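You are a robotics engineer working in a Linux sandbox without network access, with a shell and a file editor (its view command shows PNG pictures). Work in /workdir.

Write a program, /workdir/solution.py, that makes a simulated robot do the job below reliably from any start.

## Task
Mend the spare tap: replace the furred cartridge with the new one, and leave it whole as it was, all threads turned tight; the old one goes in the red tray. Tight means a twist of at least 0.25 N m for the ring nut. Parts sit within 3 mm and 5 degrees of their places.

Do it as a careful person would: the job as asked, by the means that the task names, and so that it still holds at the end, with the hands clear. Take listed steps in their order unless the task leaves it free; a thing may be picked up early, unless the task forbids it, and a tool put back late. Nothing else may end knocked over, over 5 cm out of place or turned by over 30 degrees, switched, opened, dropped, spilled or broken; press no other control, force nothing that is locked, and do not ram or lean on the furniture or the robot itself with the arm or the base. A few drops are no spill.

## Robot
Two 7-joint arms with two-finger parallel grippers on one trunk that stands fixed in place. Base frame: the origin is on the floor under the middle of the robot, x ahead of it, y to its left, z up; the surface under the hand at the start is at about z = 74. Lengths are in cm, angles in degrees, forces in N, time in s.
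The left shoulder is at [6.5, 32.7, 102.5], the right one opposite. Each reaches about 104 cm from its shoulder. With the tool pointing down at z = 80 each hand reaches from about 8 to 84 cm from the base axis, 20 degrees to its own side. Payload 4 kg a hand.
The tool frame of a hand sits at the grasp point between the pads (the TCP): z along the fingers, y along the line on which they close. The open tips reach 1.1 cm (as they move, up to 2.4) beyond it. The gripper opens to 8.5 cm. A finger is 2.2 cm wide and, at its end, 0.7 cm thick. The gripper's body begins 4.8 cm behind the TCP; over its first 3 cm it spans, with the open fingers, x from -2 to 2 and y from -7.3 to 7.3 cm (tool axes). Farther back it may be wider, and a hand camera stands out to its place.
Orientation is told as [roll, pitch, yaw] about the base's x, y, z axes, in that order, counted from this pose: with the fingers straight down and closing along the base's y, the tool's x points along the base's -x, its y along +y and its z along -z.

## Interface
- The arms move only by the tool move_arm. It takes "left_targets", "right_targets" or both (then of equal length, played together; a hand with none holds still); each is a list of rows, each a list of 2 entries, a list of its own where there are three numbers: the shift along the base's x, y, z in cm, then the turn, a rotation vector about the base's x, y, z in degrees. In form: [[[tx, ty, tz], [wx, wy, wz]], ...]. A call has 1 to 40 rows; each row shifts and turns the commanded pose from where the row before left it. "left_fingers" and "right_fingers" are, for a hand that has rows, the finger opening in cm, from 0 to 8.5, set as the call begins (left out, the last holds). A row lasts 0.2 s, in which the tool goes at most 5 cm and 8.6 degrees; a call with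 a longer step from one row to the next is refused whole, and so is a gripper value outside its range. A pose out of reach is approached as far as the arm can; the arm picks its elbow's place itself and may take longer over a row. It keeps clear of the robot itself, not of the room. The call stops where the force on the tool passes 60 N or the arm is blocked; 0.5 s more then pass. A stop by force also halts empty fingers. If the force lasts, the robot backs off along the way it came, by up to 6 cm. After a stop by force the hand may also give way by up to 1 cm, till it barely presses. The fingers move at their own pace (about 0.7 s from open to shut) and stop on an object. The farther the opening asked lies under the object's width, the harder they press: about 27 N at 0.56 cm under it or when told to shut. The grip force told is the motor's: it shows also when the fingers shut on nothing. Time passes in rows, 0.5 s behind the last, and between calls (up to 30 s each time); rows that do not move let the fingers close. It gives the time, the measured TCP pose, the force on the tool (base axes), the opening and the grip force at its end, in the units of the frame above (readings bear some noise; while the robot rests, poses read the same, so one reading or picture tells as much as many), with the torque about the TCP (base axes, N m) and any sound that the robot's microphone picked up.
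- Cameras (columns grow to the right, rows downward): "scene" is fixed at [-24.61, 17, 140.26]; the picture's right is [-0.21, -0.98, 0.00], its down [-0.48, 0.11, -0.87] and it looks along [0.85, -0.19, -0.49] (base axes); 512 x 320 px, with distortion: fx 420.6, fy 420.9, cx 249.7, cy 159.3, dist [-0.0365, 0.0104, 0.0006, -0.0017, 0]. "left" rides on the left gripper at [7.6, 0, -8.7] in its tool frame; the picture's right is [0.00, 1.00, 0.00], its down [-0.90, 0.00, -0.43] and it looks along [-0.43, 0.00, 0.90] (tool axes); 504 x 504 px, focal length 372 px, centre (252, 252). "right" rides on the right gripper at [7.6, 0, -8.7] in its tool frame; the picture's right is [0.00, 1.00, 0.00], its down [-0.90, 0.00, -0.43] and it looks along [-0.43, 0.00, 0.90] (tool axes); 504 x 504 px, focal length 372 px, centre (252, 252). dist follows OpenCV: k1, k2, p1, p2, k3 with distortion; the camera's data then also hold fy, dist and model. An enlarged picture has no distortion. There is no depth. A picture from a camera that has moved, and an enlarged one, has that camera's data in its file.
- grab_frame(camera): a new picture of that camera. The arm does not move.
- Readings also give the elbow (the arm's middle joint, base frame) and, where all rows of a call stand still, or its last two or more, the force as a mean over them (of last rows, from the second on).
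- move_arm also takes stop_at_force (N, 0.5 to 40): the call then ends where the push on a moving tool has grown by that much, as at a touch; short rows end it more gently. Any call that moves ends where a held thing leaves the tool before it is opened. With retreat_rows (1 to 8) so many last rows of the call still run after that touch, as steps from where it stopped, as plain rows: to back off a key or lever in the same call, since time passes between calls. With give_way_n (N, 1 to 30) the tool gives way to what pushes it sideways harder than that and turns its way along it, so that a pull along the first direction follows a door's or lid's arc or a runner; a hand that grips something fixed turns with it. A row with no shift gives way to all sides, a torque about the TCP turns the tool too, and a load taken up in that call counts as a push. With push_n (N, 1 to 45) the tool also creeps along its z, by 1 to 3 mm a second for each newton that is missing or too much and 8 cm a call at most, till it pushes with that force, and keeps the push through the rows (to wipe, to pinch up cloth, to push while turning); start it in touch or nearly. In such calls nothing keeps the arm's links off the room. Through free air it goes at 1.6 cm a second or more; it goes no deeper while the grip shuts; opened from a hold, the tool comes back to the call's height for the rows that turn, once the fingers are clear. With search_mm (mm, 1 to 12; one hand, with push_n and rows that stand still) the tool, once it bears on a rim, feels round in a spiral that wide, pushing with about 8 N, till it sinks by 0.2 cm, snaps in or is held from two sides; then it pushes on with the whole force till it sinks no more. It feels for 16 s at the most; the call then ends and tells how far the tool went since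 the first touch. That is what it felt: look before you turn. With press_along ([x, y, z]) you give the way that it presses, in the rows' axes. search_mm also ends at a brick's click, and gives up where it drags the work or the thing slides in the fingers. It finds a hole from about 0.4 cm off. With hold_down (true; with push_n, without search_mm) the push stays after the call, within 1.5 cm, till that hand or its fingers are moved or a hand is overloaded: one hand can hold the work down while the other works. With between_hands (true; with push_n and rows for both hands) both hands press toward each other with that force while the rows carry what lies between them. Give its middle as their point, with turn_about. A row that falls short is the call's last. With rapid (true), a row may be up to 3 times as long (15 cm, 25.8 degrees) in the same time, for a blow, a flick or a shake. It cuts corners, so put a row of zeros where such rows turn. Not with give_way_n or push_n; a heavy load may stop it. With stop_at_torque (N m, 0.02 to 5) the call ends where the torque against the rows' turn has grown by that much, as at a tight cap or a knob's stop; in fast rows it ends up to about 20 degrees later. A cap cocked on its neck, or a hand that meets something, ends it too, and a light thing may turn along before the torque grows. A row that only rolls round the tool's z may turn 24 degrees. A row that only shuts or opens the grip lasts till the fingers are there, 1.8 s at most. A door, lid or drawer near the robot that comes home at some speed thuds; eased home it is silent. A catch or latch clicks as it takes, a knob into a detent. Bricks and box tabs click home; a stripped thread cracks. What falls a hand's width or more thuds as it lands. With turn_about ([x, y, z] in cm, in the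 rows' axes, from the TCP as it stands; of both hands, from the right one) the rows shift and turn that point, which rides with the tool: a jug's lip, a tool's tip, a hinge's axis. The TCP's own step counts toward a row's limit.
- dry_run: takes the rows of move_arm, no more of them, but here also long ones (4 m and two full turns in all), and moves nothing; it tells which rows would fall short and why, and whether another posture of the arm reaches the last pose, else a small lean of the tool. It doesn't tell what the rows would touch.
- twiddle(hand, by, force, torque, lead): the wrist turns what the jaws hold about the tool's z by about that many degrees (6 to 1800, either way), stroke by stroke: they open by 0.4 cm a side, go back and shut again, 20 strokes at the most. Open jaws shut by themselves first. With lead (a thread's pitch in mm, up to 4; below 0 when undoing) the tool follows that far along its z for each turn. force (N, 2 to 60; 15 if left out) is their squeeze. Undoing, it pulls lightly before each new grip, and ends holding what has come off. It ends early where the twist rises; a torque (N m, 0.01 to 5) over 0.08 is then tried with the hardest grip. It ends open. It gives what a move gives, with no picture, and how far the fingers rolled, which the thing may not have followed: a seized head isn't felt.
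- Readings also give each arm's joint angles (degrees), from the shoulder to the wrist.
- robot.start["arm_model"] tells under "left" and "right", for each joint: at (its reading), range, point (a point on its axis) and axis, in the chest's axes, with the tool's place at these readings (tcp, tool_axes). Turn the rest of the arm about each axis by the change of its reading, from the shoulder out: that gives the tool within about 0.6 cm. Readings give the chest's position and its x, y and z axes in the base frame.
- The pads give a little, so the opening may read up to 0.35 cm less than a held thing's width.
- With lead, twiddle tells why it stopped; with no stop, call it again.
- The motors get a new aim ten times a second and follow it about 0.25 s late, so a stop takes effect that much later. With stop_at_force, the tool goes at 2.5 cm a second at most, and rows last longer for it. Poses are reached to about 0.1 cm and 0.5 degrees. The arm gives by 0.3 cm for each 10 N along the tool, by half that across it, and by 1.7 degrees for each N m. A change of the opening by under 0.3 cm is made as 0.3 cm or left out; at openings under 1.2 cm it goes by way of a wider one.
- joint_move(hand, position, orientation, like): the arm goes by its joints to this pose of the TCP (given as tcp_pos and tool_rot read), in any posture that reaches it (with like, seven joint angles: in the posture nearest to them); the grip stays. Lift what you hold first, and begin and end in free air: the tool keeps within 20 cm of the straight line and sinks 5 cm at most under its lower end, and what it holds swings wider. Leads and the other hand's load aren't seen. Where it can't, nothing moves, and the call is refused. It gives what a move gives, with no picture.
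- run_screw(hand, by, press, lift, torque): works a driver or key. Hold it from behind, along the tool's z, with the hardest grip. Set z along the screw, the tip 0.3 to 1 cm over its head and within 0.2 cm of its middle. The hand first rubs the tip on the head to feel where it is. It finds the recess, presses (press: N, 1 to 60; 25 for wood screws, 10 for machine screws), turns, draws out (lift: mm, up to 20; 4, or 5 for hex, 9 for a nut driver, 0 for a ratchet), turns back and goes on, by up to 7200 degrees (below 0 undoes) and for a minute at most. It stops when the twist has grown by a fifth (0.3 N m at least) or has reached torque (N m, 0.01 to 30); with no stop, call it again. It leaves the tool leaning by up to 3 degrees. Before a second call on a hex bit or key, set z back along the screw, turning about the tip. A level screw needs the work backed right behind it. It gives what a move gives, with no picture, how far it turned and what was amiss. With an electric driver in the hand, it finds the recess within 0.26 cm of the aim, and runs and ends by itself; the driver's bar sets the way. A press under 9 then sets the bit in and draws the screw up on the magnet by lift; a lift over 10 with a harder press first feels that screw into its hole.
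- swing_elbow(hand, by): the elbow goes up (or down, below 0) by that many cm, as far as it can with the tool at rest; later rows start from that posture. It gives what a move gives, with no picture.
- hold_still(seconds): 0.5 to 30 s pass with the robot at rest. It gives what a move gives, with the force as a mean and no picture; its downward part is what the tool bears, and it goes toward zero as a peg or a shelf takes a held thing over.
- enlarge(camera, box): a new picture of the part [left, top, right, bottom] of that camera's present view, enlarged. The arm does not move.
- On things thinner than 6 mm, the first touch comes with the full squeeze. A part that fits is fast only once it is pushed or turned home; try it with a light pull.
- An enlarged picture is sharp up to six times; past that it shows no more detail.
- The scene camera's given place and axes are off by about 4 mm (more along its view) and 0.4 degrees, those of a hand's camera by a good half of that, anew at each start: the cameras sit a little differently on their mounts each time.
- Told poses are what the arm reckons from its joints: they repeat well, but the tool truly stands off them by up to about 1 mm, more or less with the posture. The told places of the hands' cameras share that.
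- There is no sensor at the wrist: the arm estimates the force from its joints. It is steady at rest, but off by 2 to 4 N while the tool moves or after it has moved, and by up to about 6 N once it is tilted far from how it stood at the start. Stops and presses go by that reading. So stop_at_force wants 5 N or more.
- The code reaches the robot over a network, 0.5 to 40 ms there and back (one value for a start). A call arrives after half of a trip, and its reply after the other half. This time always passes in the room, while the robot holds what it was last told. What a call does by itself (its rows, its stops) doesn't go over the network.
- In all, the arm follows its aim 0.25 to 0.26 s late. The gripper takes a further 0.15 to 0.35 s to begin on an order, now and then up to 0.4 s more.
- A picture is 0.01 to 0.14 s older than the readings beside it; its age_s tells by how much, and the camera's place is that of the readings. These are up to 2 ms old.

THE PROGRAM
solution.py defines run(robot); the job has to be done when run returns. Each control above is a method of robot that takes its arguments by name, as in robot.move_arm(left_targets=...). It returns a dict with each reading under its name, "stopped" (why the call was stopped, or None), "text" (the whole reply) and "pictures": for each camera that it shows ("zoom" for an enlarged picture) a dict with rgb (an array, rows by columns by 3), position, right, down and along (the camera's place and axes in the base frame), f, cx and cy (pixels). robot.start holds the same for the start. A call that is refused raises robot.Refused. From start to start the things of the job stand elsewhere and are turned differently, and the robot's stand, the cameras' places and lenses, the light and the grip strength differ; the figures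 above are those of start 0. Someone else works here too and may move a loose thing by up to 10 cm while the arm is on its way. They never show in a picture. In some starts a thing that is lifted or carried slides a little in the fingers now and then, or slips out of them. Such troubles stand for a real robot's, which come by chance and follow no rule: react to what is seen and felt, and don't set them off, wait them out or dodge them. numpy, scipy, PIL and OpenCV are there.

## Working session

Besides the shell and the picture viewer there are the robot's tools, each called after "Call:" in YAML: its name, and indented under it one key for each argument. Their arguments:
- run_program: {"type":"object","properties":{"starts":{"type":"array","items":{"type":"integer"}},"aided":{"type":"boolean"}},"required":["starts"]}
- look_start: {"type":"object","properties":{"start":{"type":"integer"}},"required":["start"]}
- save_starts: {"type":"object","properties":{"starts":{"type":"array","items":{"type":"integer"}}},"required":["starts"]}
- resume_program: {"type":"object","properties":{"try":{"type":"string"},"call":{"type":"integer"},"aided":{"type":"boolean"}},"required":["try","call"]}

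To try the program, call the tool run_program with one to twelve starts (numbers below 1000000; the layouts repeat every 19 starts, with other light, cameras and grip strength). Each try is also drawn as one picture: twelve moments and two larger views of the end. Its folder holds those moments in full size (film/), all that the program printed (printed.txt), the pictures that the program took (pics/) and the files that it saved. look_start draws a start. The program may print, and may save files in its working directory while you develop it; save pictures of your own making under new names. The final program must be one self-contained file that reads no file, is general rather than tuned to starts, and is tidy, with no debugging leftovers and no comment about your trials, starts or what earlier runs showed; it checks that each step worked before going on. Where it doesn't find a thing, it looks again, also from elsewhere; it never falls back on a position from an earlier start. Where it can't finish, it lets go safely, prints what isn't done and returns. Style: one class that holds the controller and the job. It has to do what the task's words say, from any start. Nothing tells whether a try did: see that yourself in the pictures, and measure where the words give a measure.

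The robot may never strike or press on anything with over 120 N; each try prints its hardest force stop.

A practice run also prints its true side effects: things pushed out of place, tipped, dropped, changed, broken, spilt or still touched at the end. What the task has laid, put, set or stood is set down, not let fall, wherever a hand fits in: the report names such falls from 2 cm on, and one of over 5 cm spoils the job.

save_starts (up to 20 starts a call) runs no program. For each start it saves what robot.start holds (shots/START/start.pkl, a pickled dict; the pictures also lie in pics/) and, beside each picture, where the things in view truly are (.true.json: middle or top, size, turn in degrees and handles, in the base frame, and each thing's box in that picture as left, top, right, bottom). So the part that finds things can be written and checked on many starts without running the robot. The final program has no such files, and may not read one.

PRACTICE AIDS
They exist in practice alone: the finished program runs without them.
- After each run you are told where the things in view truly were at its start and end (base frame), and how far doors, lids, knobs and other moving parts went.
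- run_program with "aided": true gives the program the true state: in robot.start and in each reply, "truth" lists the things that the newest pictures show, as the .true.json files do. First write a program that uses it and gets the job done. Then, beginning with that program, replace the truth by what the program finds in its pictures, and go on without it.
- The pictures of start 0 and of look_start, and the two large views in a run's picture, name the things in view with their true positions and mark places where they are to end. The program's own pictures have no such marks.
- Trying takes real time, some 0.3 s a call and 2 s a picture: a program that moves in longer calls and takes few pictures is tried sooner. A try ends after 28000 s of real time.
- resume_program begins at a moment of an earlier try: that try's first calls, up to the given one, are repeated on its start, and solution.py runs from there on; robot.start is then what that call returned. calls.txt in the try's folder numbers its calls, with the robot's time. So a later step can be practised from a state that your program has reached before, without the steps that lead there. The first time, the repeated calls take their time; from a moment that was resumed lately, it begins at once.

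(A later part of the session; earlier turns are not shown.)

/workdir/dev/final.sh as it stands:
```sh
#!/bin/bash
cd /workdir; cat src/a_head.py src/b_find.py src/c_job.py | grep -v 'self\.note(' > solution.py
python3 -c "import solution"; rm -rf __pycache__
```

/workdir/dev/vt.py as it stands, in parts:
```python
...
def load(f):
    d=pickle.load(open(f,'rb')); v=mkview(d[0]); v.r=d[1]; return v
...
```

```bash
cd /workdir && for s in 77 81 85; do echo == $s; grep -E '# (grip|insert|search|tap)' runs/041_start$s/log.txt | tail -8 | cut -c1-200; done; echo; grep -h '# insert' runs/04[01]_start*/log.txt | awk '{k=$3; v=$NF; a[k]=a[k]" "v} END {for (k in a) print k, a[k]}'
```

```text
== 77
  # grip new cartridge v22 at [58.1  0.2 83.5] tilt 0 err [-0.02  0.05  0.1 ] [0.72] in tool [-0.43 -0.02  4.98]
  # insert new cartridge 2.37
  # grip new cartridge v23 at [58.1  0.1 83.5] tilt 0 err [ 0.03 -0.01  0.13] [0.72] in tool [-0.39 -0.02  4.95]
  # insert new cartridge 0.11
  # grip ring nut v28 at [58.1  0.1 87.6] tilt 0 err [-0.05  0.1   0.05] [0.74] in tool [ 0.09 -0.03  2.56]
  # insert ring nut 0.06
  # grip lever v33 at [58.   0.1 88.1] tilt 0 err [ 0.01  0.04 -0.01] eyaw -0.2 [0.72] in tool [ 0.04 -0.03  2.58]
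  # insert lever -0.05
== 81
  # grip new cartridge v25 at [43.9  0.  83.5] tilt 0 err [ 0.13 -0.08  0.06] [0.72] in tool [0.12 0.01 4.81]
  # insert new cartridge 0.12
  # grip ring nut v30 at [44.   0.1 87.8] tilt 0 err [ 0.12 -0.02  0.14] [0.76] in tool [0.11 0.04 2.51]
  # insert ring nut 0.19
  # grip lever v35 at [43.9  0.  88.2] tilt 0 err [0.17 0.07 0.05] eyaw 0.4 [0.72] in tool [0.21 0.01 2.52]
  # insert lever 1.37
  # grip lever v36 at [44.   0.1 88.1] tilt 0 err [0.12 0.1  0.04] eyaw -0.2 [0.72] in tool [0.19 0.01 2.55]
  # insert lever -0.03
== 85
  # insert new cartridge 0.13
  # grip ring nut v27 at [46.2 -3.8 87.7] tilt 0 err [0.   0.05 0.16] [0.74] in tool [ 0.05 -0.07  2.54]
  # insert ring nut 0.16
  # grip lever v32 at [46.  -4.  88.1] tilt 0 err [-0.09 -0.13  0.14] eyaw -0.7 ttilt 2 [0.66] in tool [-0.11 -0.06  2.64]
  # insert lever 1.49
  # grip lever v33 at [46.  -3.8 88.1] tilt 0 err [ 0.   -0.08  0.25] eyaw 1.3 ttilt 3 [0.65] in tool [-0.07 -0.09  2.59]
  # insert lever 1.65
  # search lever -0.02

new  0.17 0.07 0.13 0.11 0.16 0.27 2.41 0.09 0.13 0.12 0.1 0.1 0.11 2.37 0.11 0.06 0.11 0.06 0.12 0.2 0.17 0.19 0.13 0.14 0.14
ring  0.19 0.09 0.14 0.14 0.25 0.21 0.08 0.12 0.09 0.16 0.13 0.1 0.06 0.1 0.04 0.12 0.19 0.24 0.08 0.18 0.16 0.12 0.19
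lever  0.05 -0.07 0.09 -0.02 -0.06 0.13 -0.06 -0.06 -0.04 0.07 0.09 -0.05 -0.05 -0.04 -0.06 -0.02 1.37 -0.03 0.21 -0.03 0.08 1.49 1.65 -0.0 0.01
```

```bash
cd /workdir && cp -r src tmp/src_041 && bash dev/final.sh && grep -nE 'note|open\(|pickle|truth|print\(|imwrite|start [0-9]|run [0-9]|TODO|debug' solution.py; grep -c '' solution.py; grep -n '^class ' solution.py; grep -n '#' solution.py | grep -v -- '-----'; python3 -m pyflakes solution.py 2>&1 | head; sed -n '/def insert/,/def room_to_turn/p;/def comes_off/,/def unscrew/p;/def resistance/,/def screw_tight/p;/def mend/,$p' solution.py
```

```text
574:def footprint(name, pose):
872:            known, unknown = (clearances(heights, spots, footprint(name, stance)) for heights in maps)
1291:        room = clearances(known, np.eye(4)[None], footprint(name, self.places[name]))[0]
1328:                print(f"The {name}: {trouble}; trying again.")
1365:            print("The tap is mended.")
1367:            print(f"Stopped: {problem}. Not done: {', '.join(step[0] for step in steps)}.")
1372
616:class TapMender:
522:# width: between the pads; opening: to pass round it; tips: the fingers' ends over its underside;
523:# middle: where it is held when it has tumbled; entry: how far over its seat it first meets the tap
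627:        self.ground = np.zeros(PLAN.size, bool)     # bare table when last seen
628:        self.once_bare = np.zeros(PLAN.size, bool)  # bare table at any time
629:        self.unfit = np.zeros(PLAN.size, bool)      # where a part found no footing
632:        self.places = {}                            # poses of the things that are not held
633:        self.placed = set()                         # parts put down and not taken since
635:        self.grip = None                            # pose of the held part in the tool's frame
636:        self.setbacks = []                          # tool poses that failed, each with a cost
637:        self.wary = False                           # whether to search whole pictures
python3.13: No module named pyflakes
    def insert(self, rest):
        """Lowers the held part onto the tap until it rests this far over its seat, feeling its way if need be."""
        name = self.held
        goal, entry = self.choose_goal(self.tap_goals(name)), PARTS[name].entry
        resting_pose = shifted(goal, rest * Z)
        for attempt in range(4):
            self.hold_over(goal, entry + (3.2 if name == "ring nut" else 0.9))
            self.lower(resting_pose, entry + 0.3 - rest)
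            if attempt and self.height_over(resting_pose) > 0.4:
                self.call("move_arm", **{f"{self.hand}_targets": [STILL] * 3},
                          push_n=9, search_mm=5, press_along=[0, 0, -1])
                self.check_hold()
            if self.height_over(resting_pose) < 0.4:
                return
        raise InterruptedError("it does not go onto the tap")

    # ------------------------------------------------------------ the thread

    def stroke(self, angle, **options):
        """Turns the tool about the tap's axis, following the thread. Returns how far it turned."""
        start, axis = self.twist(self.aim), self.tap[:3, 3]
        climb = PITCH * angle / 360 if self.held else 0.0
        self.move(frame(axis + climb * Z, angle * Z) @ frame(-axis) @ self.aim, roll=angle, **options)
        return abs(self.twist(self.aim) - start)

    def room_to_turn(self, way):
    def comes_off(self):
        """Tries the held nut with a light pull."""
        start = self.tool()[2, 3]
        self.rise(0.4, step=0.1)
        free = self.tool()[2, 3] - start > 0.15
        if not free:
            self.rise(-0.4)
        return free

    def unscrew(self):
    def resistance(self):
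        """Turns the held nut on in short steps and lets it go. Returns the greatest twist that it bore at rest."""
        loaded = []
        for _ in range(3):
            self.stroke(-FEELING_TURN / 3, roll_step=1.5)
            loaded.append(self.told("moment")[2])
        self.let_go()
        return max(loaded) - self.told("moment")[2]

    def screw_tight(self):
    def mend(self):
        """Does the job's steps in their order, and tells which are left if one cannot be done."""
        aside = (self.parking_goals, self.park, self.set_aside)
        into_tray = (self.tray_goals, self.lay_in_tray, self.in_tray)
        steps = [("find the things", self.survey),
                 ("measure the tap", self.measure_tap),
                 ("take the lever off", self.bring, "lever", *aside),
                 ("take the ring nut off", self.bring, "ring nut", *aside),
                 ("put the old cartridge in the tray", self.bring, "old cartridge", *into_tray),
                 ("put the new one in", self.bring, "new cartridge", self.tap_goals, self.fit_cartridge, self.seated),
                 ("screw the ring nut tight", self.bring, "ring nut", self.tap_goals, self.fit_nut, self.seated),
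                 ("push the lever on", self.bring, "lever", self.tap_goals, self.fit_lever, self.seated),
                 ("see that the old cartridge is still in the tray", self.bring, "old cartridge", *into_tray)]
        try:
            while steps:
                _, action, *arguments = steps[0]
                action(*arguments)
                steps.pop(0)
            print("The tap is mended.")
        except Exception as problem:
            print(f"Stopped: {problem}. Not done: {', '.join(step[0] for step in steps)}.")
        self.withdraw()


def run(robot):
    TapMender(robot).mend()
```

Call:
run_program:
  starts: [100,101,102,103,104,105,106,107,108,109,110,111]

```text
start 100: the program ran to its end; ended at 564 s after 306 calls; force stops 0; side effects: none; picture: runs/042_start100/film.png
truly, at the start (base frame, cm): new cartridge middle [53.4, -8.0, 77.4], turned -31.0 degrees; ring nut middle [43.9, 0.1, 83.3], turned -45.0 degrees; tap lever middle [41.4, -2.4, 87.4], turned -45.0 degrees; red tray top [62.3, 4.3, 74.4], turned -45.0 degrees; blue caramel jar middle [58.8, -19.7, 76.2], turned -45.0 degrees; red jam jar middle [65.8, -12.7, 76.2], turned -45.0 degrees; brown carton left bottom flap middle [66.4, -31.9, 74.8], turned to 0.0 degrees (shut 90.0, open 0.0)
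truly, at the end (base frame, cm): ring nut middle [43.9, 0.1, 83.3], turned 56.0 degrees; tap lever middle [41.5, -2.5, 87.4], turned -43.0 degrees; furred cartridge middle [62.4, 4.2, 77.8], turned -5.0 degrees; red tray top [62.3, 4.3, 74.4], turned -45.0 degrees; striped tea towel middle [48.7, 64.2, 100.8], its own corners [[61.2, 53.0, 88.7], [38.8, 75.1, 87.4], [36.9, 75.1, 89.9], [58.5, 52.8, 88.7]], 6% lying open
truly, parts that move: brown carton left bottom flap turns from 90 (shut) to 0 (open) degrees: 0 at the start, 0 to 0 on the way, 0 at the end; brown carton left wall turns from 90 (shut) to 0 (open) degrees: 2 at the start, 2 to 2 on the way, 2 at the end; brown carton left top flap turns from 90 (shut) to 0 (open) degrees: 0 at the start, 0 to 0 on the way, 0 at the end; brown carton front bottom flap turns from 90 (shut) to 0 (open) degrees: 0 at the start, 0 to 0 on the way, 0 at the end; brown carton front top flap turns from 90 (shut) to 0 (open) degrees: 0 at the start, 0 to 0 on the way, 0 at the end; brown carton back wall turns from 90 (shut) to 0 (open) degrees: 178 at the start, 178 to 178 on the way, 178 at the end; brown carton back bottom flap turns from 90 (shut) to 0 (open) degrees: 0 at the start, 0 to 0 on the way, 0 at the end
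The tap is mended.

start 101: the program ran to its end; ended at 628 s after 357 calls; force stops 0; side effects: none; picture: runs/042_start101/film.png
truly, at the start (base frame, cm): new cartridge middle [59.5, 3.6, 77.4], turned -47.0 degrees; ring nut middle [51.0, -7.0, 83.3], turned -45.0 degrees; tap lever middle [48.5, -9.5, 87.4], turned -45.0 degrees; red tray top [63.1, -10.0, 74.4], turned 169.0 degrees; striped tea towel middle [55.7, 57.1, 100.8], its own corners [[68.3, 45.9, 88.7], [45.9, 68.1, 87.4], [44.0, 68.0, 89.9], [65.5, 45.8, 88.7]], 6% lying open
truly, at the end (base frame, cm): new cartridge middle [51.0, -7.0, 83.8], turned -47.0 degrees; ring nut middle [51.0, -7.0, 83.3], turned 97.0 degrees; tap lever middle [48.5, -9.5, 87.4], turned -45.0 degrees; furred cartridge middle [63.3, -10.0, 77.8], turned -36.0 degrees; red tray top [63.2, -10.0, 74.4], turned 169.0 degrees; striped tea towel middle [55.7, 57.1, 100.8], its own corners [[68.3, 45.9, 88.7], [45.9, 68.1, 87.4], [44.0, 68.0, 89.9], [65.5, 45.8, 88.7]], 6% lying open
truly, parts that move: brown carton left wall turns from 90 (shut) to 0 (open) degrees: 2 at the start, 2 to 2 on the way, 2 at the end; brown carton left bottom flap turns from 90 (shut) to 0 (open) degrees: 0 at the start, 0 to 0 on the way, 0 at the end; brown carton left top flap turns from 90 (shut) to 0 (open) degrees: 0 at the start, 0 to 0 on the way, 0 at the end; brown carton front top flap turns from 90 (shut) to 0 (open) degrees: 0 at the start, 0 to 0 on the way, 0 at the end; brown carton front bottom flap turns from 90 (shut) to 0 (open) degrees: 0 at the start, 0 to 0 on the way, 0 at the end; brown carton back bottom flap turns from 90 (shut) to 0 (open) degrees: 0 at the start, 0 to 0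 on the way, 0 at the end
The old cartridge: it found no proper footing; trying again.
The old cartridge: it found no proper footing; trying again.
The old cartridge: it found no proper footing; trying again.
The old cartridge: it found no proper footing; trying again.
The tap is mended.

start 102: the program ran to its end; ended at 537 s after 300 calls; force stops 0; side effects: none; picture: runs/042_start102/film.png
truly, at the start (base frame, cm): new cartridge middle [44.5, 3.3, 77.4], turned 16.0 degrees; ring nut middle [43.9, -7.0, 83.3], turned -45.0 degrees; tap lever middle [41.4, -9.5, 87.4], turned -45.0 degrees; red tray top [33.0, -7.0, 74.4], turned -165.0 degrees; blue caramel jar middle [58.8, -26.8, 76.2], turned -45.0 degrees; red tray middle [33.0, -7.0, 75.1], turned -165.0 degrees; red jam jar middle [65.8, -19.7, 76.2], turned -45.0 degrees
truly, at the end (base frame, cm): new cartridge middle [43.9, -6.9, 83.8], turned 21.0 degrees; ring nut middle [43.9, -7.0, 83.3], turned 55.0 degrees; tap lever middle [41.5, -9.5, 87.4], turned -44.0 degrees; furred cartridge middle [33.1, -7.1, 77.8], turned -24.0 degrees; red tray top [33.0, -7.0, 74.4], turned -165.0 degrees
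truly, parts that move: brown carton left wall turns from 90 (shut) to 0 (open) degrees: 2 at the start, 2 to 2 on the way, 2 at the end; brown carton left bottom flap turns from 90 (shut) to 0 (open) degrees: 0 at the start, 0 to 0 on the way, 0 at the end; brown carton left top flap turns from 90 (shut) to 0 (open) degrees: 0 at the start, 0 to 0 on the way, 0 at the end; brown carton front bottom flap turns from 90 (shut) to 0 (open) degrees: 0 at the start, 0 to 0 on the way, 0 at the end; brown carton front top flap turns from 90 (shut) to 0 (open) degrees: 0 at the start, 0 to 0 on the way, 0 at the end; brown carton back wall turns from 90 (shut) to 0 (open) degrees: 178 at the start, 178 to 178 on the way, 178 at the end; brown carton back bottom flap turns from 90 (shut) to 0 (open) degrees: 0 at the start, 0 to 0 on the way, 0 at the end
The tap is mended.

start 103: the program ran to its end; ended at 540 s after 301 calls; force stops 0; side effects: none; picture: runs/042_start103/film.png
truly, at the start (base frame, cm): new cartridge middle [42.0, -9.2, 77.4], turned -30.0 degrees; ring nut middle [43.9, 0.1, 83.3], turned -45.0 degrees; tap lever middle [41.4, -2.4, 87.4], turned -45.0 degrees; red tray top [62.3, 4.3, 74.4], turned -45.0 degrees
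truly, at the end (base frame, cm): ring nut middle [43.9, 0.1, 83.3], turned 58.0 degrees; tap lever middle [41.5, -2.5, 87.4], turned -44.0 degrees; furred cartridge middle [62.4, 4.1, 77.8], turned -50.0 degrees; red tray top [62.3, 4.3, 74.4], turned -45.0 degrees; striped tea towel middle [48.7, 64.2, 100.8], its own corners [[61.2, 53.0, 88.7], [38.8, 75.1, 87.4], [36.9, 75.1, 89.9], [58.5, 52.8, 88.7]], 6% lying open
truly, parts that move: brown carton left wall turns from 90 (shut) to 0 (open) degrees: 2 at the start, 2 to 2 on the way, 2 at the end; brown carton left bottom flap turns from 90 (shut) to 0 (open) degrees: 0 at the start, 0 to 0 on the way, 0 at the end; brown carton left top flap turns from 90 (shut) to 0 (open) degrees: 0 at the start, 0 to 0 on the way, 0 at the end; brown carton front bottom flap turns from 90 (shut) to 0 (open) degrees: 0 at the start, 0 to 0 on the way, 0 at the end; brown carton front top flap turns from 90 (shut) to 0 (open) degrees: 0 at the start, 0 to 0 on the way, 0 at the end; brown carton back wall turns from 90 (shut) to 0 (open) degrees: 178 at the start, 178 to 178 on the way, 178 at the end
The new cartridge: it is no longer where it was seen; trying again.
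The tap is mended.

start 104: the program ran to its end; ended at 540 s after 292 calls; force stops 0; side effects: none; picture: runs/042_start104/film.png
truly, at the start (base frame, cm): new cartridge middle [60.3, -3.8, 77.4], turned 85.0 degrees; ring nut middle [46.0, -3.9, 83.3], turned 0.0 degrees; tap lever middle [46.0, -7.4, 87.4], turned 0.0 degrees; red tray top [43.3, 4.8, 74.4], turned -176.0 degrees; mixer tap leaflet middle [53.7, 24.8, 87.3], turned -8.0 degrees; red tray middle [43.3, 4.8, 75.1], turned -176.0 degrees
truly, at the end (base frame, cm): new cartridge middle [46.1, -3.9, 83.8], turned 91.0 degrees; ring nut middle [46.0, -3.9, 83.3], turned 123.0 degrees; tap lever middle [46.0, -7.4, 87.4], turned 0.0 degrees; furred cartridge middle [43.5, 4.9, 77.8], turned -1.0 degrees; red tray top [43.4, 4.8, 74.4], turned -176.0 degrees; mixer tap leaflet middle [53.7, 24.8, 87.3], turned -8.0 degrees
truly, parts that move: brown carton left wall turns from 90 (shut) to 0 (open) degrees: 2 at the start, 2 to 2 on the way, 2 at the end; brown carton left bottom flap turns from 90 (shut) to 0 (open) degrees: 0 at the start, 0 to 0 on the way, 0 at the end; brown carton left top flap turns from 90 (shut) to 0 (open) degrees: 0 at the start, 0 to 0 on the way, 0 at the end; brown carton front bottom flap turns from 90 (shut) to 0 (open) degrees: 0 at the start, 0 to 0 on the way, 0 at the end; brown carton front top flap turns from 90 (shut) to 0 (open) degrees: 0 at the start, 0 to 0 on the way, 0 at the end; brown carton back wall turns from 90 (shut) to 0 (open) degrees: 178 at the start, 178 to 178 on the way, 178 at the end; brown carton back bottom flap turns from 90 (shut) to 0 (open) degrees: 0 at the start, 0 to 0 on the way, 0 at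 the end
The tap is mended.

start 105: the program ran to its end; ended at 553 s after 297 calls; force stops 0; side effects: none; picture: runs/042_start105/film.png
truly, at the start (base frame, cm): new cartridge middle [56.0, -12.9, 77.4], turned 113.0 degrees; ring nut middle [46.0, -3.9, 83.3], turned 0.0 degrees; tap lever middle [46.0, -7.4, 87.4], turned 0.0 degrees; red tray top [56.0, 12.1, 74.4], turned 0.0 degrees; mixer tap leaflet middle [53.5, 31.5, 87.3], turned 0.0 degrees; red tray middle [56.0, 12.1, 75.1], turned 0.0 degrees
truly, at the end (base frame, cm): new cartridge middle [46.0, -4.0, 83.8], turned 109.0 degrees; ring nut middle [46.0, -3.9, 83.3], turned 129.0 degrees; tap lever middle [46.0, -7.4, 87.4], turned 0.0 degrees; furred cartridge middle [56.1, 12.1, 77.8], turned -5.0 degrees; red tray top [56.0, 12.1, 74.4], turned 0.0 degrees; mixer tap leaflet middle [53.5, 31.5, 87.3], turned 0.0 degrees
truly, parts that move: brown carton left wall turns from 90 (shut) to 0 (open) degrees: 2 at the start, 2 to 2 on the way, 2 at the end; brown carton left bottom flap turns from 90 (shut) to 0 (open) degrees: 0 at the start, 0 to 0 on the way, 0 at the end; brown carton left top flap turns from 90 (shut) to 0 (open) degrees: 0 at the start, 0 to 0 on the way, 0 at the end; brown carton front top flap turns from 90 (shut) to 0 (open) degrees: 0 at the start, 0 to 0 on the way, 0 at the end; brown carton front bottom flap turns from 90 (shut) to 0 (open) degrees: 0 at the start, 0 to 0 on the way, 0 at the end; brown carton back wall turns from 90 (shut) to 0 (open) degrees: 178 at the start, 178 to 178 on the way, 178 at the end; brown carton back top flap turns from 90 (shut) to 0 (open) degrees: 0 at the start, 0 to 0 on the way, 0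 at the end; brown carton back bottom flap turns from 90 (shut) to 0 (open) degrees: 0 at the start, 0 to 0 on the way, 0 at the end
The tap is mended.

start 106: the program ran to its end; ended at 562 s after 314 calls; force stops 0; side effects: none; picture: runs/042_start106/film.png
truly, at the start (base frame, cm): new cartridge middle [41.6, -17.2, 77.4], turned -113.0 degrees; ring nut middle [43.9, -7.0, 83.3], turned -45.0 degrees; tap lever middle [41.4, -9.5, 87.4], turned -45.0 degrees; red tray top [55.7, -7.5, 74.4], turned 81.0 degrees; blue caramel jar middle [58.8, -26.8, 76.2], turned -45.0 degrees; brown carton left bottom flap middle [66.3, -39.0, 74.8], turned to 0.0 degrees (shut 90.0, open 0.0); brown carton front bottom flap middle [68.2, -41.4, 74.2], turned to 0.0 degrees (shut 90.0, open 0.0); brown carton left wall middle [72.5, -32.8, 74.8], turned to 2.0 degrees (shut 90.0, open 0.0); red jam jar middle [65.8, -19.7, 76.2], turned -45.0 degrees; brown carton middle [74.7, -34.9, 74.2], turned -45.0 degrees
truly, at the end (base frame, cm): new cartridge middle [43.9, -7.0, 83.8], turned -117.0 degrees; ring nut middle [43.9, -7.0, 83.3], turned 83.0 degrees; tap lever middle [41.5, -9.5, 87.4], turned -44.0 degrees; furred cartridge middle [55.8, -7.5, 77.8], turned -24.0 degrees; red tray top [55.7, -7.5, 74.4], turned 81.0 degrees; striped tea towel middle [48.7, 57.1, 100.8], its own corners [[61.2, 45.9, 88.7], [38.8, 68.1, 87.4], [36.9, 68.0, 89.9], [58.5, 45.8, 88.7]], 6% lying open
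truly, parts that move: brown carton left bottom flap turns from 90 (shut) to 0 (open) degrees: 0 at the start, 0 to 0 on the way, 0 at the end; brown carton front bottom flap turns from 90 (shut) to 0 (open) degrees: 0 at the start, 0 to 0 on the way, 0 at the end; brown carton left wall turns from 90 (shut) to 0 (open) degrees: 2 at the start, 2 to 2 on the way, 2 at the end; brown carton left top flap turns from 90 (shut) to 0 (open) degrees: 0 at the start, 0 to 0 on the way, 0 at the end; brown carton front top flap turns from 90 (shut) to 0 (open) degrees: 0 at the start, 0 to 0 on the way, 0 at the end; brown carton back wall turns from 90 (shut) to 0 (open) degrees: 178 at the start, 178 to 178 on the way, 178 at the end; brown carton back bottom flap turns from 90 (shut) to 0 (open) degrees: 0 at the start, 0 to 0 on the way, 0 at the end
The tap is mended.

start 107: the program ran to its end; ended at 552 s after 293 calls; force stops 0; side effects: none; picture: runs/042_start107/film.png
truly, at the start (base frame, cm): new cartridge middle [62.0, 14.1, 77.4], turned 159.0 degrees; ring nut middle [47.4, 3.6, 83.3], turned -45.0 degrees; tap lever middle [45.0, 1.1, 87.4], turned -45.0 degrees; red tray top [60.0, 0.1, 74.4], turned -150.0 degrees; red tray middle [60.0, 0.1, 75.1], turned -150.0 degrees; mixer tap leaflet middle [76.3, 20.2, 87.3], turned -43.0 degrees
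truly, at the end (base frame, cm): ring nut middle [47.4, 3.6, 83.3], turned 80.0 degrees; tap lever middle [45.0, 1.1, 87.4], turned -44.0 degrees; furred cartridge middle [59.9, 0.1, 77.8], turned -80.0 degrees; red tray top [60.0, 0.1, 74.4], turned -150.0 degrees; striped tea towel middle [52.2, 67.7, 100.8], its own corners [[64.8, 56.5, 88.7], [42.3, 78.7, 87.4], [40.5, 78.6, 89.9], [62.0, 56.4, 88.7]], 6% lying open
truly, parts that move: brown carton left wall turns from 90 (shut) to 0 (open) degrees: 2 at the start, 2 to 2 on the way, 2 at the end; brown carton left bottom flap turns from 90 (shut) to 0 (open) degrees: 0 at the start, 0 to 0 on the way, 0 at the end; brown carton left top flap turns from 90 (shut) to 0 (open) degrees: 0 at the start, 0 to 0 on the way, 0 at the end; brown carton front bottom flap turns from 90 (shut) to 0 (open) degrees: 0 at the start, 0 to 0 on the way, 0 at the end; brown carton front top flap turns from 90 (shut) to 0 (open) degrees: 0 at the start, 0 to 0 on the way, 0 at the end; brown carton back bottom flap turns from 90 (shut) to 0 (open) degrees: 0 at the start, 0 to 0 on the way, 0 at the end; brown carton back wall turns from 90 (shut) to 0 (open) degrees: 178 at the start, 178 to 178 on the way, 178 at the end
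The tap is mended.

start 108: the program ran to its end; ended at 563 s after 313 calls; force stops 0; side effects: none; picture: runs/042_start108/film.png
truly, at the start (base frame, cm): new cartridge middle [33.8, -6.6, 77.4], turned -63.0 degrees; ring nut middle [43.9, -7.0, 83.3], turned -45.0 degrees; tap lever middle [41.4, -9.5, 87.4], turned -45.0 degrees; red tray top [56.4, -8.9, 74.4], turned -3.0 degrees; blue caramel jar middle [58.8, -26.8, 76.2], turned -45.0 degrees
truly, at the end (base frame, cm): new cartridge middle [43.9, -7.0, 83.8], turned -65.0 degrees; ring nut middle [43.9, -7.0, 83.3], turned 85.0 degrees; tap lever middle [41.4, -9.5, 87.4], turned -45.0 degrees; furred cartridge middle [56.6, -8.8, 77.8], turned -48.0 degrees; red tray top [56.4, -8.9, 74.4], turned -3.0 degrees; striped tea towel middle [48.7, 57.2, 100.8], its own corners [[61.2, 45.9, 88.7], [38.8, 68.1, 87.4], [36.9, 68.0, 89.9], [58.5, 45.8, 88.7]], 6% lying open
truly, parts that move: brown carton left wall turns from 90 (shut) to 0 (open) degrees: 2 at the start, 2 to 2 on the way, 2 at the end; brown carton left bottom flap turns from 90 (shut) to 0 (open) degrees: 0 at the start, 0 to 0 on the way, 0 at the end; brown carton left top flap turns from 90 (shut) to 0 (open) degrees: 0 at the start, 0 to 0 on the way, 0 at the end; brown carton front bottom flap turns from 90 (shut) to 0 (open) degrees: 0 at the start, 0 to 0 on the way, 0 at the end; brown carton front top flap turns from 90 (shut) to 0 (open) degrees: 0 at the start, 0 to 0 on the way, 0 at the end; brown carton back bottom flap turns from 90 (shut) to 0 (open) degrees: 0 at the start, 0 to 0 on the way, 0 at the end
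The new cartridge: it is no longer where it was seen; trying again.
The tap is mended.

start 109: the program ran to its end; ended at 539 s after 298 calls; force stops 0; side effects: none; picture: runs/042_start109/film.png
truly, at the start (base frame, cm): new cartridge middle [60.4, 8.5, 77.4], turned -79.0 degrees; ring nut middle [46.0, -3.9, 83.3], turned 0.0 degrees; tap lever middle [46.0, -7.4, 87.4], turned 0.0 degrees; red tray top [46.7, 5.9, 74.4], turned -15.0 degrees; mixer tap leaflet middle [53.3, 24.6, 87.3], turned 2.0 degrees; red tray middle [46.7, 5.9, 75.1], turned -15.0 degrees
truly, at the end (base frame, cm): ring nut middle [46.0, -3.9, 83.3], turned -34.0 degrees; tap lever middle [46.0, -7.4, 87.4], turned 0.0 degrees; furred cartridge middle [46.6, 6.0, 77.8], turned 10.0 degrees; red tray top [46.7, 5.9, 74.4], turned -15.0 degrees; striped tea towel middle [4.0, 44.8, 100.8], its own corners [[20.8, 45.8, 88.7], [-10.7, 45.5, 87.4], [-12.0, 44.2, 89.9], [18.9, 43.7, 88.7]], 6% lying open; mixer tap leaflet middle [53.3, 24.6, 87.3], turned 2.0 degrees
truly, parts that move: brown carton left wall turns from 90 (shut) to 0 (open) degrees: 2 at the start, 2 to 2 on the way, 2 at the end; brown carton left bottom flap turns from 90 (shut) to 0 (open) degrees: 0 at the start, 0 to 0 on the way, 0 at the end; brown carton left top flap turns from 90 (shut) to 0 (open) degrees: 0 at the start, 0 to 0 on the way, 0 at the end; brown carton front bottom flap turns from 90 (shut) to 0 (open) degrees: 0 at the start, 0 to 0 on the way, 0 at the end; brown carton front top flap turns from 90 (shut) to 0 (open) degrees: 0 at the start, 0 to 0 on the way, 0 at the end; brown carton back wall turns from 90 (shut) to 0 (open) degrees: 178 at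 the start, 178 to 178 on the way, 178 at the end; brown carton back top flap turns from 90 (shut) to 0 (open) degrees: 0 at the start, 0 to 0 on the way, 0 at the end
The tap is mended.

start 110: the program ran to its end; ended at 758 s after 317 calls; force stops 0; side effects: mt lever on the floor; picture: runs/042_start110/film.png
truly, at the start (base frame, cm): new cartridge middle [51.0, -19.8, 77.4], turned 3.0 degrees; ring nut middle [43.9, -7.0, 83.3], turned -45.0 degrees; tap lever middle [41.4, -9.5, 87.4], turned -45.0 degrees; red tray top [62.3, -2.8, 74.4], turned -45.0 degrees; blue caramel jar middle [58.8, -26.8, 76.2], turned -45.0 degrees; red jam jar middle [65.8, -19.7, 76.2], turned -45.0 degrees; mixer tap leaflet middle [73.9, 12.4, 87.3], turned -41.0 degrees; red tray middle [62.3, -2.8, 75.1], turned -45.0 degrees; brown carton left bottom flap middle [66.3, -39.0, 74.8], turned to 0.0 degrees (shut 90.0, open 0.0); brown carton front bottom flap middle [68.2, -41.4, 74.2], turned to 0.0 degrees (shut 90.0, open 0.0); brown carton left wall middle [72.5, -32.8, 74.8], turned to 2.0 degrees (shut 90.0, open 0.0); brown carton middle [74.7, -34.9, 74.2], turned -45.0 degrees
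truly, at the end (base frame, cm): new cartridge middle [43.9, -7.0, 83.8], turned 13.0 degrees; ring nut middle [43.9, -7.0, 83.3], turned 52.0 degrees; tap lever middle [25.2, 34.5, 1.3], turned -20.0 degrees; furred cartridge middle [62.4, -2.8, 77.8], turned -45.0 degrees; red tray top [62.3, -2.8, 74.4], turned -45.0 degrees
truly, parts that move: brown carton left bottom flap turns from 90 (shut) to 0 (open) degrees: 0 at the start, 0 to 0 on the way, 0 at the end; brown carton front bottom flap turns from 90 (shut) to 0 (open) degrees: 0 at the start, 0 to 0 on the way, 0 at the end; brown carton left wall turns from 90 (shut) to 0 (open) degrees: 2 at the start, 2 to 2 on the way, 2 at the end; brown carton left top flap turns from 90 (shut) to 0 (open) degrees: 0 at the start, 0 to 0 on the way, 0 at the end; brown carton front top flap turns from 90 (shut) to 0 (open) degrees: 0 at the start, 0 to 0 on the way, 0 at the end; brown carton back wall turns from 90 (shut) to 0 (open) degrees: 178 at the start, 178 to 178 on the way, 178 at the end; brown carton back top flap turns from 90 (shut) to 0 (open) degrees: 0 at the start, 0 to 0 on the way, 0 at the end; brown carton back bottom flap turns from 90 (shut) to 0 (open) degrees: 0 at the start, 0 to 0 on the way, 0 at the end
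The lever: it slipped out of the fingers; trying again.
Stopped: the lever was not found. Not done: push the lever on, see that the old cartridge is still in the tray.

start 111: the program ran to its end; ended at 541 s after 294 calls; force stops 0; side effects: none; picture: runs/042_start111/film.png
truly, at the start (base frame, cm): new cartridge middle [53.3, -14.3, 77.4], turned -101.0 degrees; ring nut middle [43.9, 0.1, 83.3], turned -45.0 degrees; tap lever middle [41.4, -2.4, 87.4], turned -45.0 degrees; red tray top [54.9, 0.2, 74.4], turned -96.0 degrees; blue caramel jar middle [58.8, -19.7, 76.2], turned -45.0 degrees; red jam jar middle [65.8, -12.7, 76.2], turned -45.0 degrees; red tray middle [54.9, 0.2, 75.1], turned -96.0 degrees
truly, at the end (base frame, cm): new cartridge middle [43.9, 0.0, 83.8], turned -106.0 degrees; ring nut middle [43.9, 0.1, 83.3], turned -28.0 degrees; tap lever middle [41.4, -2.4, 87.4], turned -45.0 degrees; furred cartridge middle [54.9, 0.3, 77.8], turned -47.0 degrees; red tray top [54.9, 0.2, 74.4], turned -96.0 degrees
truly, parts that move: brown carton left wall turns from 90 (shut) to 0 (open) degrees: 2 at the start, 2 to 2 on the way, 2 at the end; brown carton left bottom flap turns from 90 (shut) to 0 (open) degrees: 0 at the start, 0 to 0 on the way, 0 at the end; brown carton left top flap turns from 90 (shut) to 0 (open) degrees: 0 at the start, 0 to 0 on the way, 0 at the end; brown carton front bottom flap turns from 90 (shut) to 0 (open) degrees: 0 at the start, 0 to 0 on the way, 0 at the end; brown carton front top flap turns from 90 (shut) to 0 (open) degrees: 0 at the start, 0 to 0 on the way, 0 at the end; brown carton back bottom flap turns from 90 (shut) to 0 (open) degrees: 0 at the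 start, 0 to 0 on the way, 0 at the end; brown carton back wall turns from 90 (shut) to 0 (open) degrees: 178 at the start, 178 to 178 on the way, 178 at the end
The tap is mended.
```

```bash
cd /workdir && cp solution.py tmp/solution_042.py; ls runs/042_start101 runs/042_start101/pics | head -30; sed -n 1,3p runs/042_start101/calls.txt | cut -c1-300; grep -n '' runs/042_start101/calls.txt | sed -n 125,200p | cut -c1-200
```

```text
runs/042_start101:
calls.txt
film
film.png
pics
printed.txt
solution.py

runs/042_start101/pics:
000_left.json
000_left.png
000_right.json
000_right.png
000_scene.json
000_scene.png
008_right.json
008_right.png
011_right.json
011_right.png
013_right.json
013_right.png
016_right.json
016_right.png
028_right.json
028_right.png
032_right.json
032_right.png
044_right.json
044_right.png
046_right.json
1 7.7 s move_arm
2 8.6 s move_arm
3 11.5 s move_arm
125:125 221.7 s move_arm
126:126 223.6 s move_arm
127:127 227.1 s move_arm
128:128 228.5 s move_arm
129:129 230.2 s move_arm
130:130 230.3 s grab_frame
131:131 231.6 s move_arm
132:132 236.6 s move_arm
133:133 236.6 s grab_frame
134:134 238.0 s move_arm
135:135 238.7 s move_arm
136:136 240.7 s move_arm
137:137 243.0 s move_arm
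138:138 244.9 s move_arm
139:139 244.9 s grab_frame
140:140 245.8 s move_arm
141:141 251.1 s move_arm
142:142 251.2 s grab_frame
143:143 252.2 s move_arm
144:144 254.1 s move_arm
145:145 256.2 s move_arm
146:146 258.2 s move_arm
147:147 258.2 s grab_frame
148:148 259.1 s move_arm
149:149 264.4 s move_arm
150:150 264.4 s grab_frame
151:151 265.5 s move_arm
152:152 266.2 s move_arm
153:153 266.9 s move_arm
154:154 269.0 s move_arm
155:155 271.1 s move_arm
156:156 273.0 s move_arm
157:157 273.0 s grab_frame
158:158 273.9 s move_arm
159:159 279.2 s move_arm
160:160 279.3 s grab_frame
161:161 280.2 s move_arm
162:162 280.9 s move_arm
163:163 281.7 s move_arm
164:164 283.4 s move_arm
165:165 285.8 s move_arm
166:166 287.9 s move_arm
167:167 291.2 s move_arm
168:168 291.2 s grab_frame
169:169 292.1 s move_arm
170:170 297.5 s move_arm
171:171 297.5 s grab_frame
172:172 298.5 s move_arm
173:173 299.2 s move_arm
174:174 299.9 s move_arm
175:175 301.4 s move_arm
176:176 303.5 s move_arm
177:177 305.0 s move_arm
178:178 306.9 s move_arm
179:179 308.2 s move_arm
180:180 309.2 s move_arm
181:181 309.2 s grab_frame
182:182 312.8 s move_arm
183:183 317.6 s move_arm
184:184 317.6 s grab_frame
185:185 319.9 s move_arm
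186:186 320.0 s grab_frame
187:187 320.9 s move_arm
188:188 322.6 s move_arm
189:189 324.1 s move_arm
190:190 325.9 s move_arm
191:191 329.6 s move_arm
192:192 329.6 s grab_frame
193:193 333.4 s move_arm
194:194 338.4 s move_arm
195:195 338.4 s grab_frame
196:196 339.4 s move_arm
197:197 340.1 s move_arm
198:198 341.6 s move_arm
199:199 343.9 s move_arm
200:200 345.6 s move_arm
```

View /workdir/runs/042_start110/film.png

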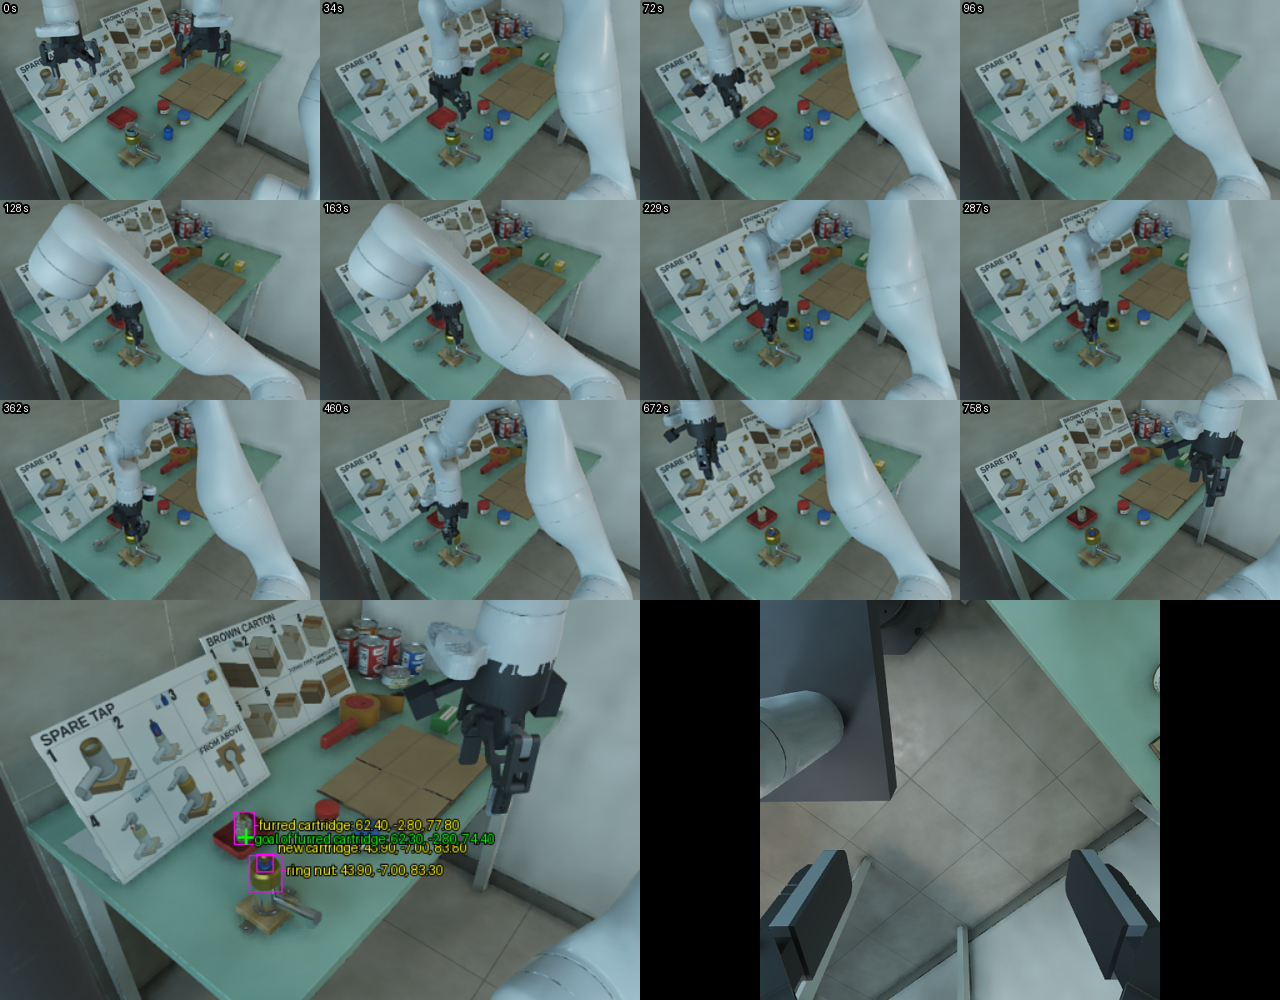

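```bash
cd /workdir && cat dev/vt.py; sed -n 262,300p runs/042_start110/calls.txt | tr '\n' ';'; echo; python3 - <<'E'
import json,glob
for f in sorted(glob.glob('/workdir/runs/042_start110/pics/*_right.json'))[-18:-8]:
    d=json.load(open(f)); print(f[-14:],{k:d[k] for k in d if k in('position','along','t')})
for f in sorted(glob.glob('/workdir/runs/042_start101/pics/*_right.json'))[10:28]:
    d=json.load(open(f)); print(f[-14:],{k:d[k] for k in d if k in('position','along','t')})
E
```

```text
import sys,pickle,json,glob
exec(open('/workdir/src/a_head.py').read()+open('/workdir/src/b_find.py').read())
DOWN=frame(turn=180*Y)
def mkview(p):
    cam=np.eye(4); cam[:3,0]=p['right'];cam[:3,1]=p['down'];cam[:3,2]=p['along'];cam[:3,3]=p['position']
    u,_,vt=np.linalg.svd(cam[:3,:3]); cam[:3,:3]=u@vt
    rgb=np.asarray(p['rgb'])
    return Record(rgb=rgb,camera=cam,focal=p['f'],centre=np.array([p['cx'],p['cy']])-0.5,size=rgb.shape[:2],tensor=edge_tensor(rgb),clear=np.ones(rgb.shape[:2],np.float32),masks=colour_masks(rgb,edge_tensor(rgb)))
def load(f):
    d=pickle.load(open(f,'rb')); v=mkview(d[0]); v.r=d[1]; return v
def draw(v,things,others=(),k=2,box=None,S=None):
    pts,n=visible_edges(v,things,others); uv=project(v,pts)
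    if box is None:
        c=(uv.max(0)+uv.min(0))/2; h=(uv.max(0)-uv.min(0)).max()/2*1.15+6
    else: c,h=np.array(box[:2]),box[2]
    S=S or 500; k=S/(2*h)
    M=np.array([[k,0,S/2-k*c[0]],[0,k,S/2-k*c[1]]])
    im=cv2.warpAffine(np.ascontiguousarray(v.rgb[...,::-1]),M,(S,S),flags=cv2.INTER_CUBIC)
    for q in uv@M[:,:2].T+M[:,2]: cv2.circle(im,tuple(np.round(q*8).astype(int).tolist()),6,(255,0,255),-1,cv2.LINE_AA,3)
    return im
def sheet(ims,cols=3,f='/workdir/tmp/a.png'):
    ims=list(ims)
    while len(ims)%cols: ims.append(ims[0]*0)
    cv2.imwrite(f,np.vstack([np.hstack(ims[i:i+cols]) for i in range(0,len(ims),cols)]))

def toolof(r,h):
    T=np.eye(4); T[:3,:3]=Rotation.from_euler('xyz',r[h+'_tool_rot'],degrees=True).as_matrix(); T[:3,3]=r[h+'_tcp_pos']; return T@DOWN
def maskfingers(v,r,h):
    T=toolof(r,h); v.clear=(~grown(covered(v,[carried(T,p) for p in finger_pieces(r[h+'_finger_gap'])]),5)).astype(np.float32); return v
def starts():
    for i in range(19):
        s=pickle.load(open(f'/workdir/shots/{i}/start.pkl','rb')); T={}
        for c in ['scene','left','right']:
            for t in json.load(open(f'/workdir/shots/{i}/pics/000_{c}.true.json'))['things']:
                if t['name']=='red tray' and 'top' not in t: continue
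                T[t['name']]=t
        for h in SIDE:
            v=maskfingers(mkview(s['pictures'][h]),s,h); once(v,np.ones(PLAN.size,bool)); v.once_bare[:]=False; v.backdrop=backdrop(v,v.clear>0); v.masks['steel']&=~v.backdrop; v.masks['furred']&=~v.backdrop
            yield i,h,v,T
np.set_printoptions(suppress=True,precision=2,linewidth=200)
TN={'lever':'tap lever','ring nut':'ring nut','old cartridge':'old cartridge','new cartridge':'new cartridge','tray':'red tray'}
MID={'lever':(3.5,0,2.05),'ring nut':(0,0,1.65),'old cartridge':(0,0,3.4),'new cartridge':(0,0,3.4),'tray':(0,0,0.4)}
def once(v,ob):
    v.extent=depth_in(depth_in(~ob)<30)>25; v.once_bare=sampled(depth_in(ob),project(PLAN,back_project(v,TABLE)))>2
def lv(f,mount=None):
    d=pickle.load(open(f,'rb')); p=dict(d['pic']); p['rgb']=cv2.imread(f[:-3]+'png')[...,::-1].copy()
    v=mkview(p); v.told=v.camera.copy(); v.d=Record(**d); v.tool=toolof(d['r'],d['hand']); v.f=f; v.camera=(v.tool if np.linalg.norm(d['mount'][:3,3])>5 else v.told)@d['mount']
    maskfingers(v,d['r'],d['hand'])
    th=list(d['places'].items())+([] if d['tap'] is None else assembled(d['tap'],['base','body']))+([(d['held'],v.tool@d['grip'])] if d['held'] else []); v.things=th
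    ob=np.zeros(PLAN.size,bool)
    for g in sorted(glob.glob(f[:f.rindex('/')]+'/v*.pkl'),key=lambda g:int(g[g.rindex('v')+1:-4])):
        ob|=np.unpackbits(pickle.load(open(g,'rb'))['ground']).reshape(PLAN.size)>0
        if g==f: break
    once(v,ob)
    v.backdrop=backdrop(v,(v.clear>0)&~grown(silhouette(v,th),7)); v.masks['steel']&=~v.backdrop; v.masks['furred']&=~v.backdrop
    if d['who']=='measure_grip': v.clear[:]=1
    return v
def meta(f): return Record(**pickle.load(open(f,'rb')))
262 474.4 s move_arm;263 475.9 s move_arm;264 476.7 s move_arm;265 477.6 s move_arm;266 480.1 s swing_elbow;267 482.3 s move_arm;268 484.0 s move_arm;269 485.8 s move_arm;270 487.5 s move_arm;271 489.0 s move_arm;272 490.3 s move_arm;273 491.5 s move_arm;274 491.5 s grab_frame;275 493.2 s move_arm;276 493.2 s grab_frame;277 494.8 s move_arm;278 500.5 s move_arm;279 500.5 s grab_frame;280 503.0 s move_arm;281 503.0 s grab_frame;282 504.0 s move_arm;283 506.2 s move_arm;284 507.8 s move_arm;285 509.6 s move_arm;286 511.7 s move_arm;287 513.0 s move_arm;288 513.7 s move_arm;289 513.7 s grab_frame;290 523.2 s move_arm;291 523.2 s grab_frame;292 549.6 s move_arm;293 549.6 s grab_frame;294 569.9 s move_arm;295 569.9 s grab_frame;296 586.5 s move_arm;297 589.8 s move_arm;298 589.8 s grab_frame;299 614.6 s move_arm;300 614.6 s grab_frame;
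217_right.json {'position': [45.89, 0.08, 98.9], 'along': [-0.1103, -0.4163, -0.9025]}
315_right.json {'position': [40.69, -0.3, 101.68], 'along': [0.1893, -0.387, -0.9024]}
317_right.json {'position': [45.01, 11.97, 101.61], 'along': [0.1884, -0.3874, -0.9025]}
320_right.json {'position': [44.45, 11.6, 88.94], 'along': [0.224, -0.3659, -0.9033]}
322_right.json {'position': [44.65, 11.64, 85.21], 'along': [0.2184, -0.3694, -0.9032]}
331_right.json {'position': [44.66, 11.56, 101.65], 'along': [0.2189, -0.369, -0.9033]}
333_right.json {'position': [44.67, 11.53, 114.6], 'along': [0.2191, -0.3693, -0.9031]}
336_right.json {'position': [47.19, -2.34, 114.67], 'along': [0.0754, 0.4229, -0.903]}
338_right.json {'position': [55.66, 7.76, 114.67], 'along': [-0.4034, -0.1522, -0.9022]}
342_right.json {'position': [40.24, -0.48, 105.66], 'along': [0.2181, -0.3716, -0.9025]}
135_right.json {'position': [34.71, -1.51, 88.45], 'along': [0.2963, -0.3047, -0.9052]}
146_right.json {'position': [36.06, -0.3, 101.73], 'along': [0.2091, -0.3699, -0.9052]}
148_right.json {'position': [47.08, -0.36, 101.64], 'along': [0.2073, -0.369, -0.906]}
158_right.json {'position': [60.63, -2.55, 101.71], 'along': [0.1538, -0.4019, -0.9026]}
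162_right.json {'position': [60.5, -2.67, 91.02], 'along': [0.1433, -0.4057, -0.9027]}
168_right.json {'position': [53.42, 8.77, 102.65], 'along': [-0.1393, -0.2528, -0.9575]}
172_right.json {'position': [53.43, 8.82, 90.83], 'along': [-0.1407, -0.2523, -0.9574]}
177_right.json {'position': [71.27, 4.21, 102.67], 'along': [-0.1347, -0.2522, -0.9582]}
181_right.json {'position': [71.27, 4.25, 90.91], 'along': [-0.1354, -0.2535, -0.9578]}
188_right.json {'position': [57.23, 16.32, 102.71], 'along': [0.0099, -0.2856, -0.9583]}
192_right.json {'position': [57.19, 16.3, 90.88], 'along': [0.0097, -0.2859, -0.9582]}
200_right.json {'position': [63.98, -27.62, 102.71], 'along': [-0.2466, -0.1512, -0.9573]}
204_right.json {'position': [64.0, -27.62, 90.86], 'along': [-0.2471, -0.1529, -0.9569]}
214_right.json {'position': [65.85, -26.56, 101.68], 'along': [-0.3658, -0.2194, -0.9045]}
218_right.json {'position': [65.97, -26.67, 91.55], 'along': [-0.368, -0.2163, -0.9043]}
220_right.json {'position': [65.94, -26.68, 87.6], 'along': [-0.368, -0.2159, -0.9044]}
226_right.json {'position': [58.85, -3.66, 101.58], 'along': [0.2385, -0.3527, -0.9049]}
230_right.json {'position': [58.72, -3.49, 91.03], 'along': [0.2411, -0.3511, -0.9048]}
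```

```bash
cd /workdir && python3 - <<'E'
import cv2,numpy as np
ims=[cv2.imread(f'runs/042_start101/pics/{n}_right.png') for n in (148,162,172,181,192,204,220,230)]
ims=[cv2.resize(i,(378,378)) for i in ims]
cv2.imwrite('tmp/a.png',np.vstack([np.hstack(ims[:4]),np.hstack(ims[4:])]))
E
cat runs/042_start101/pics/162_right.json
```

```text
{"position": [60.5, -2.67, 91.02], "right": [0.9455, 0.3256, 0.0037], "down": [0.2925, -0.8541, 0.4301], "along": [0.1433, -0.4057, -0.9027], "f": 372.1, "cx": 252.0, "cy": 252.0, "age_s": 0.045}
```

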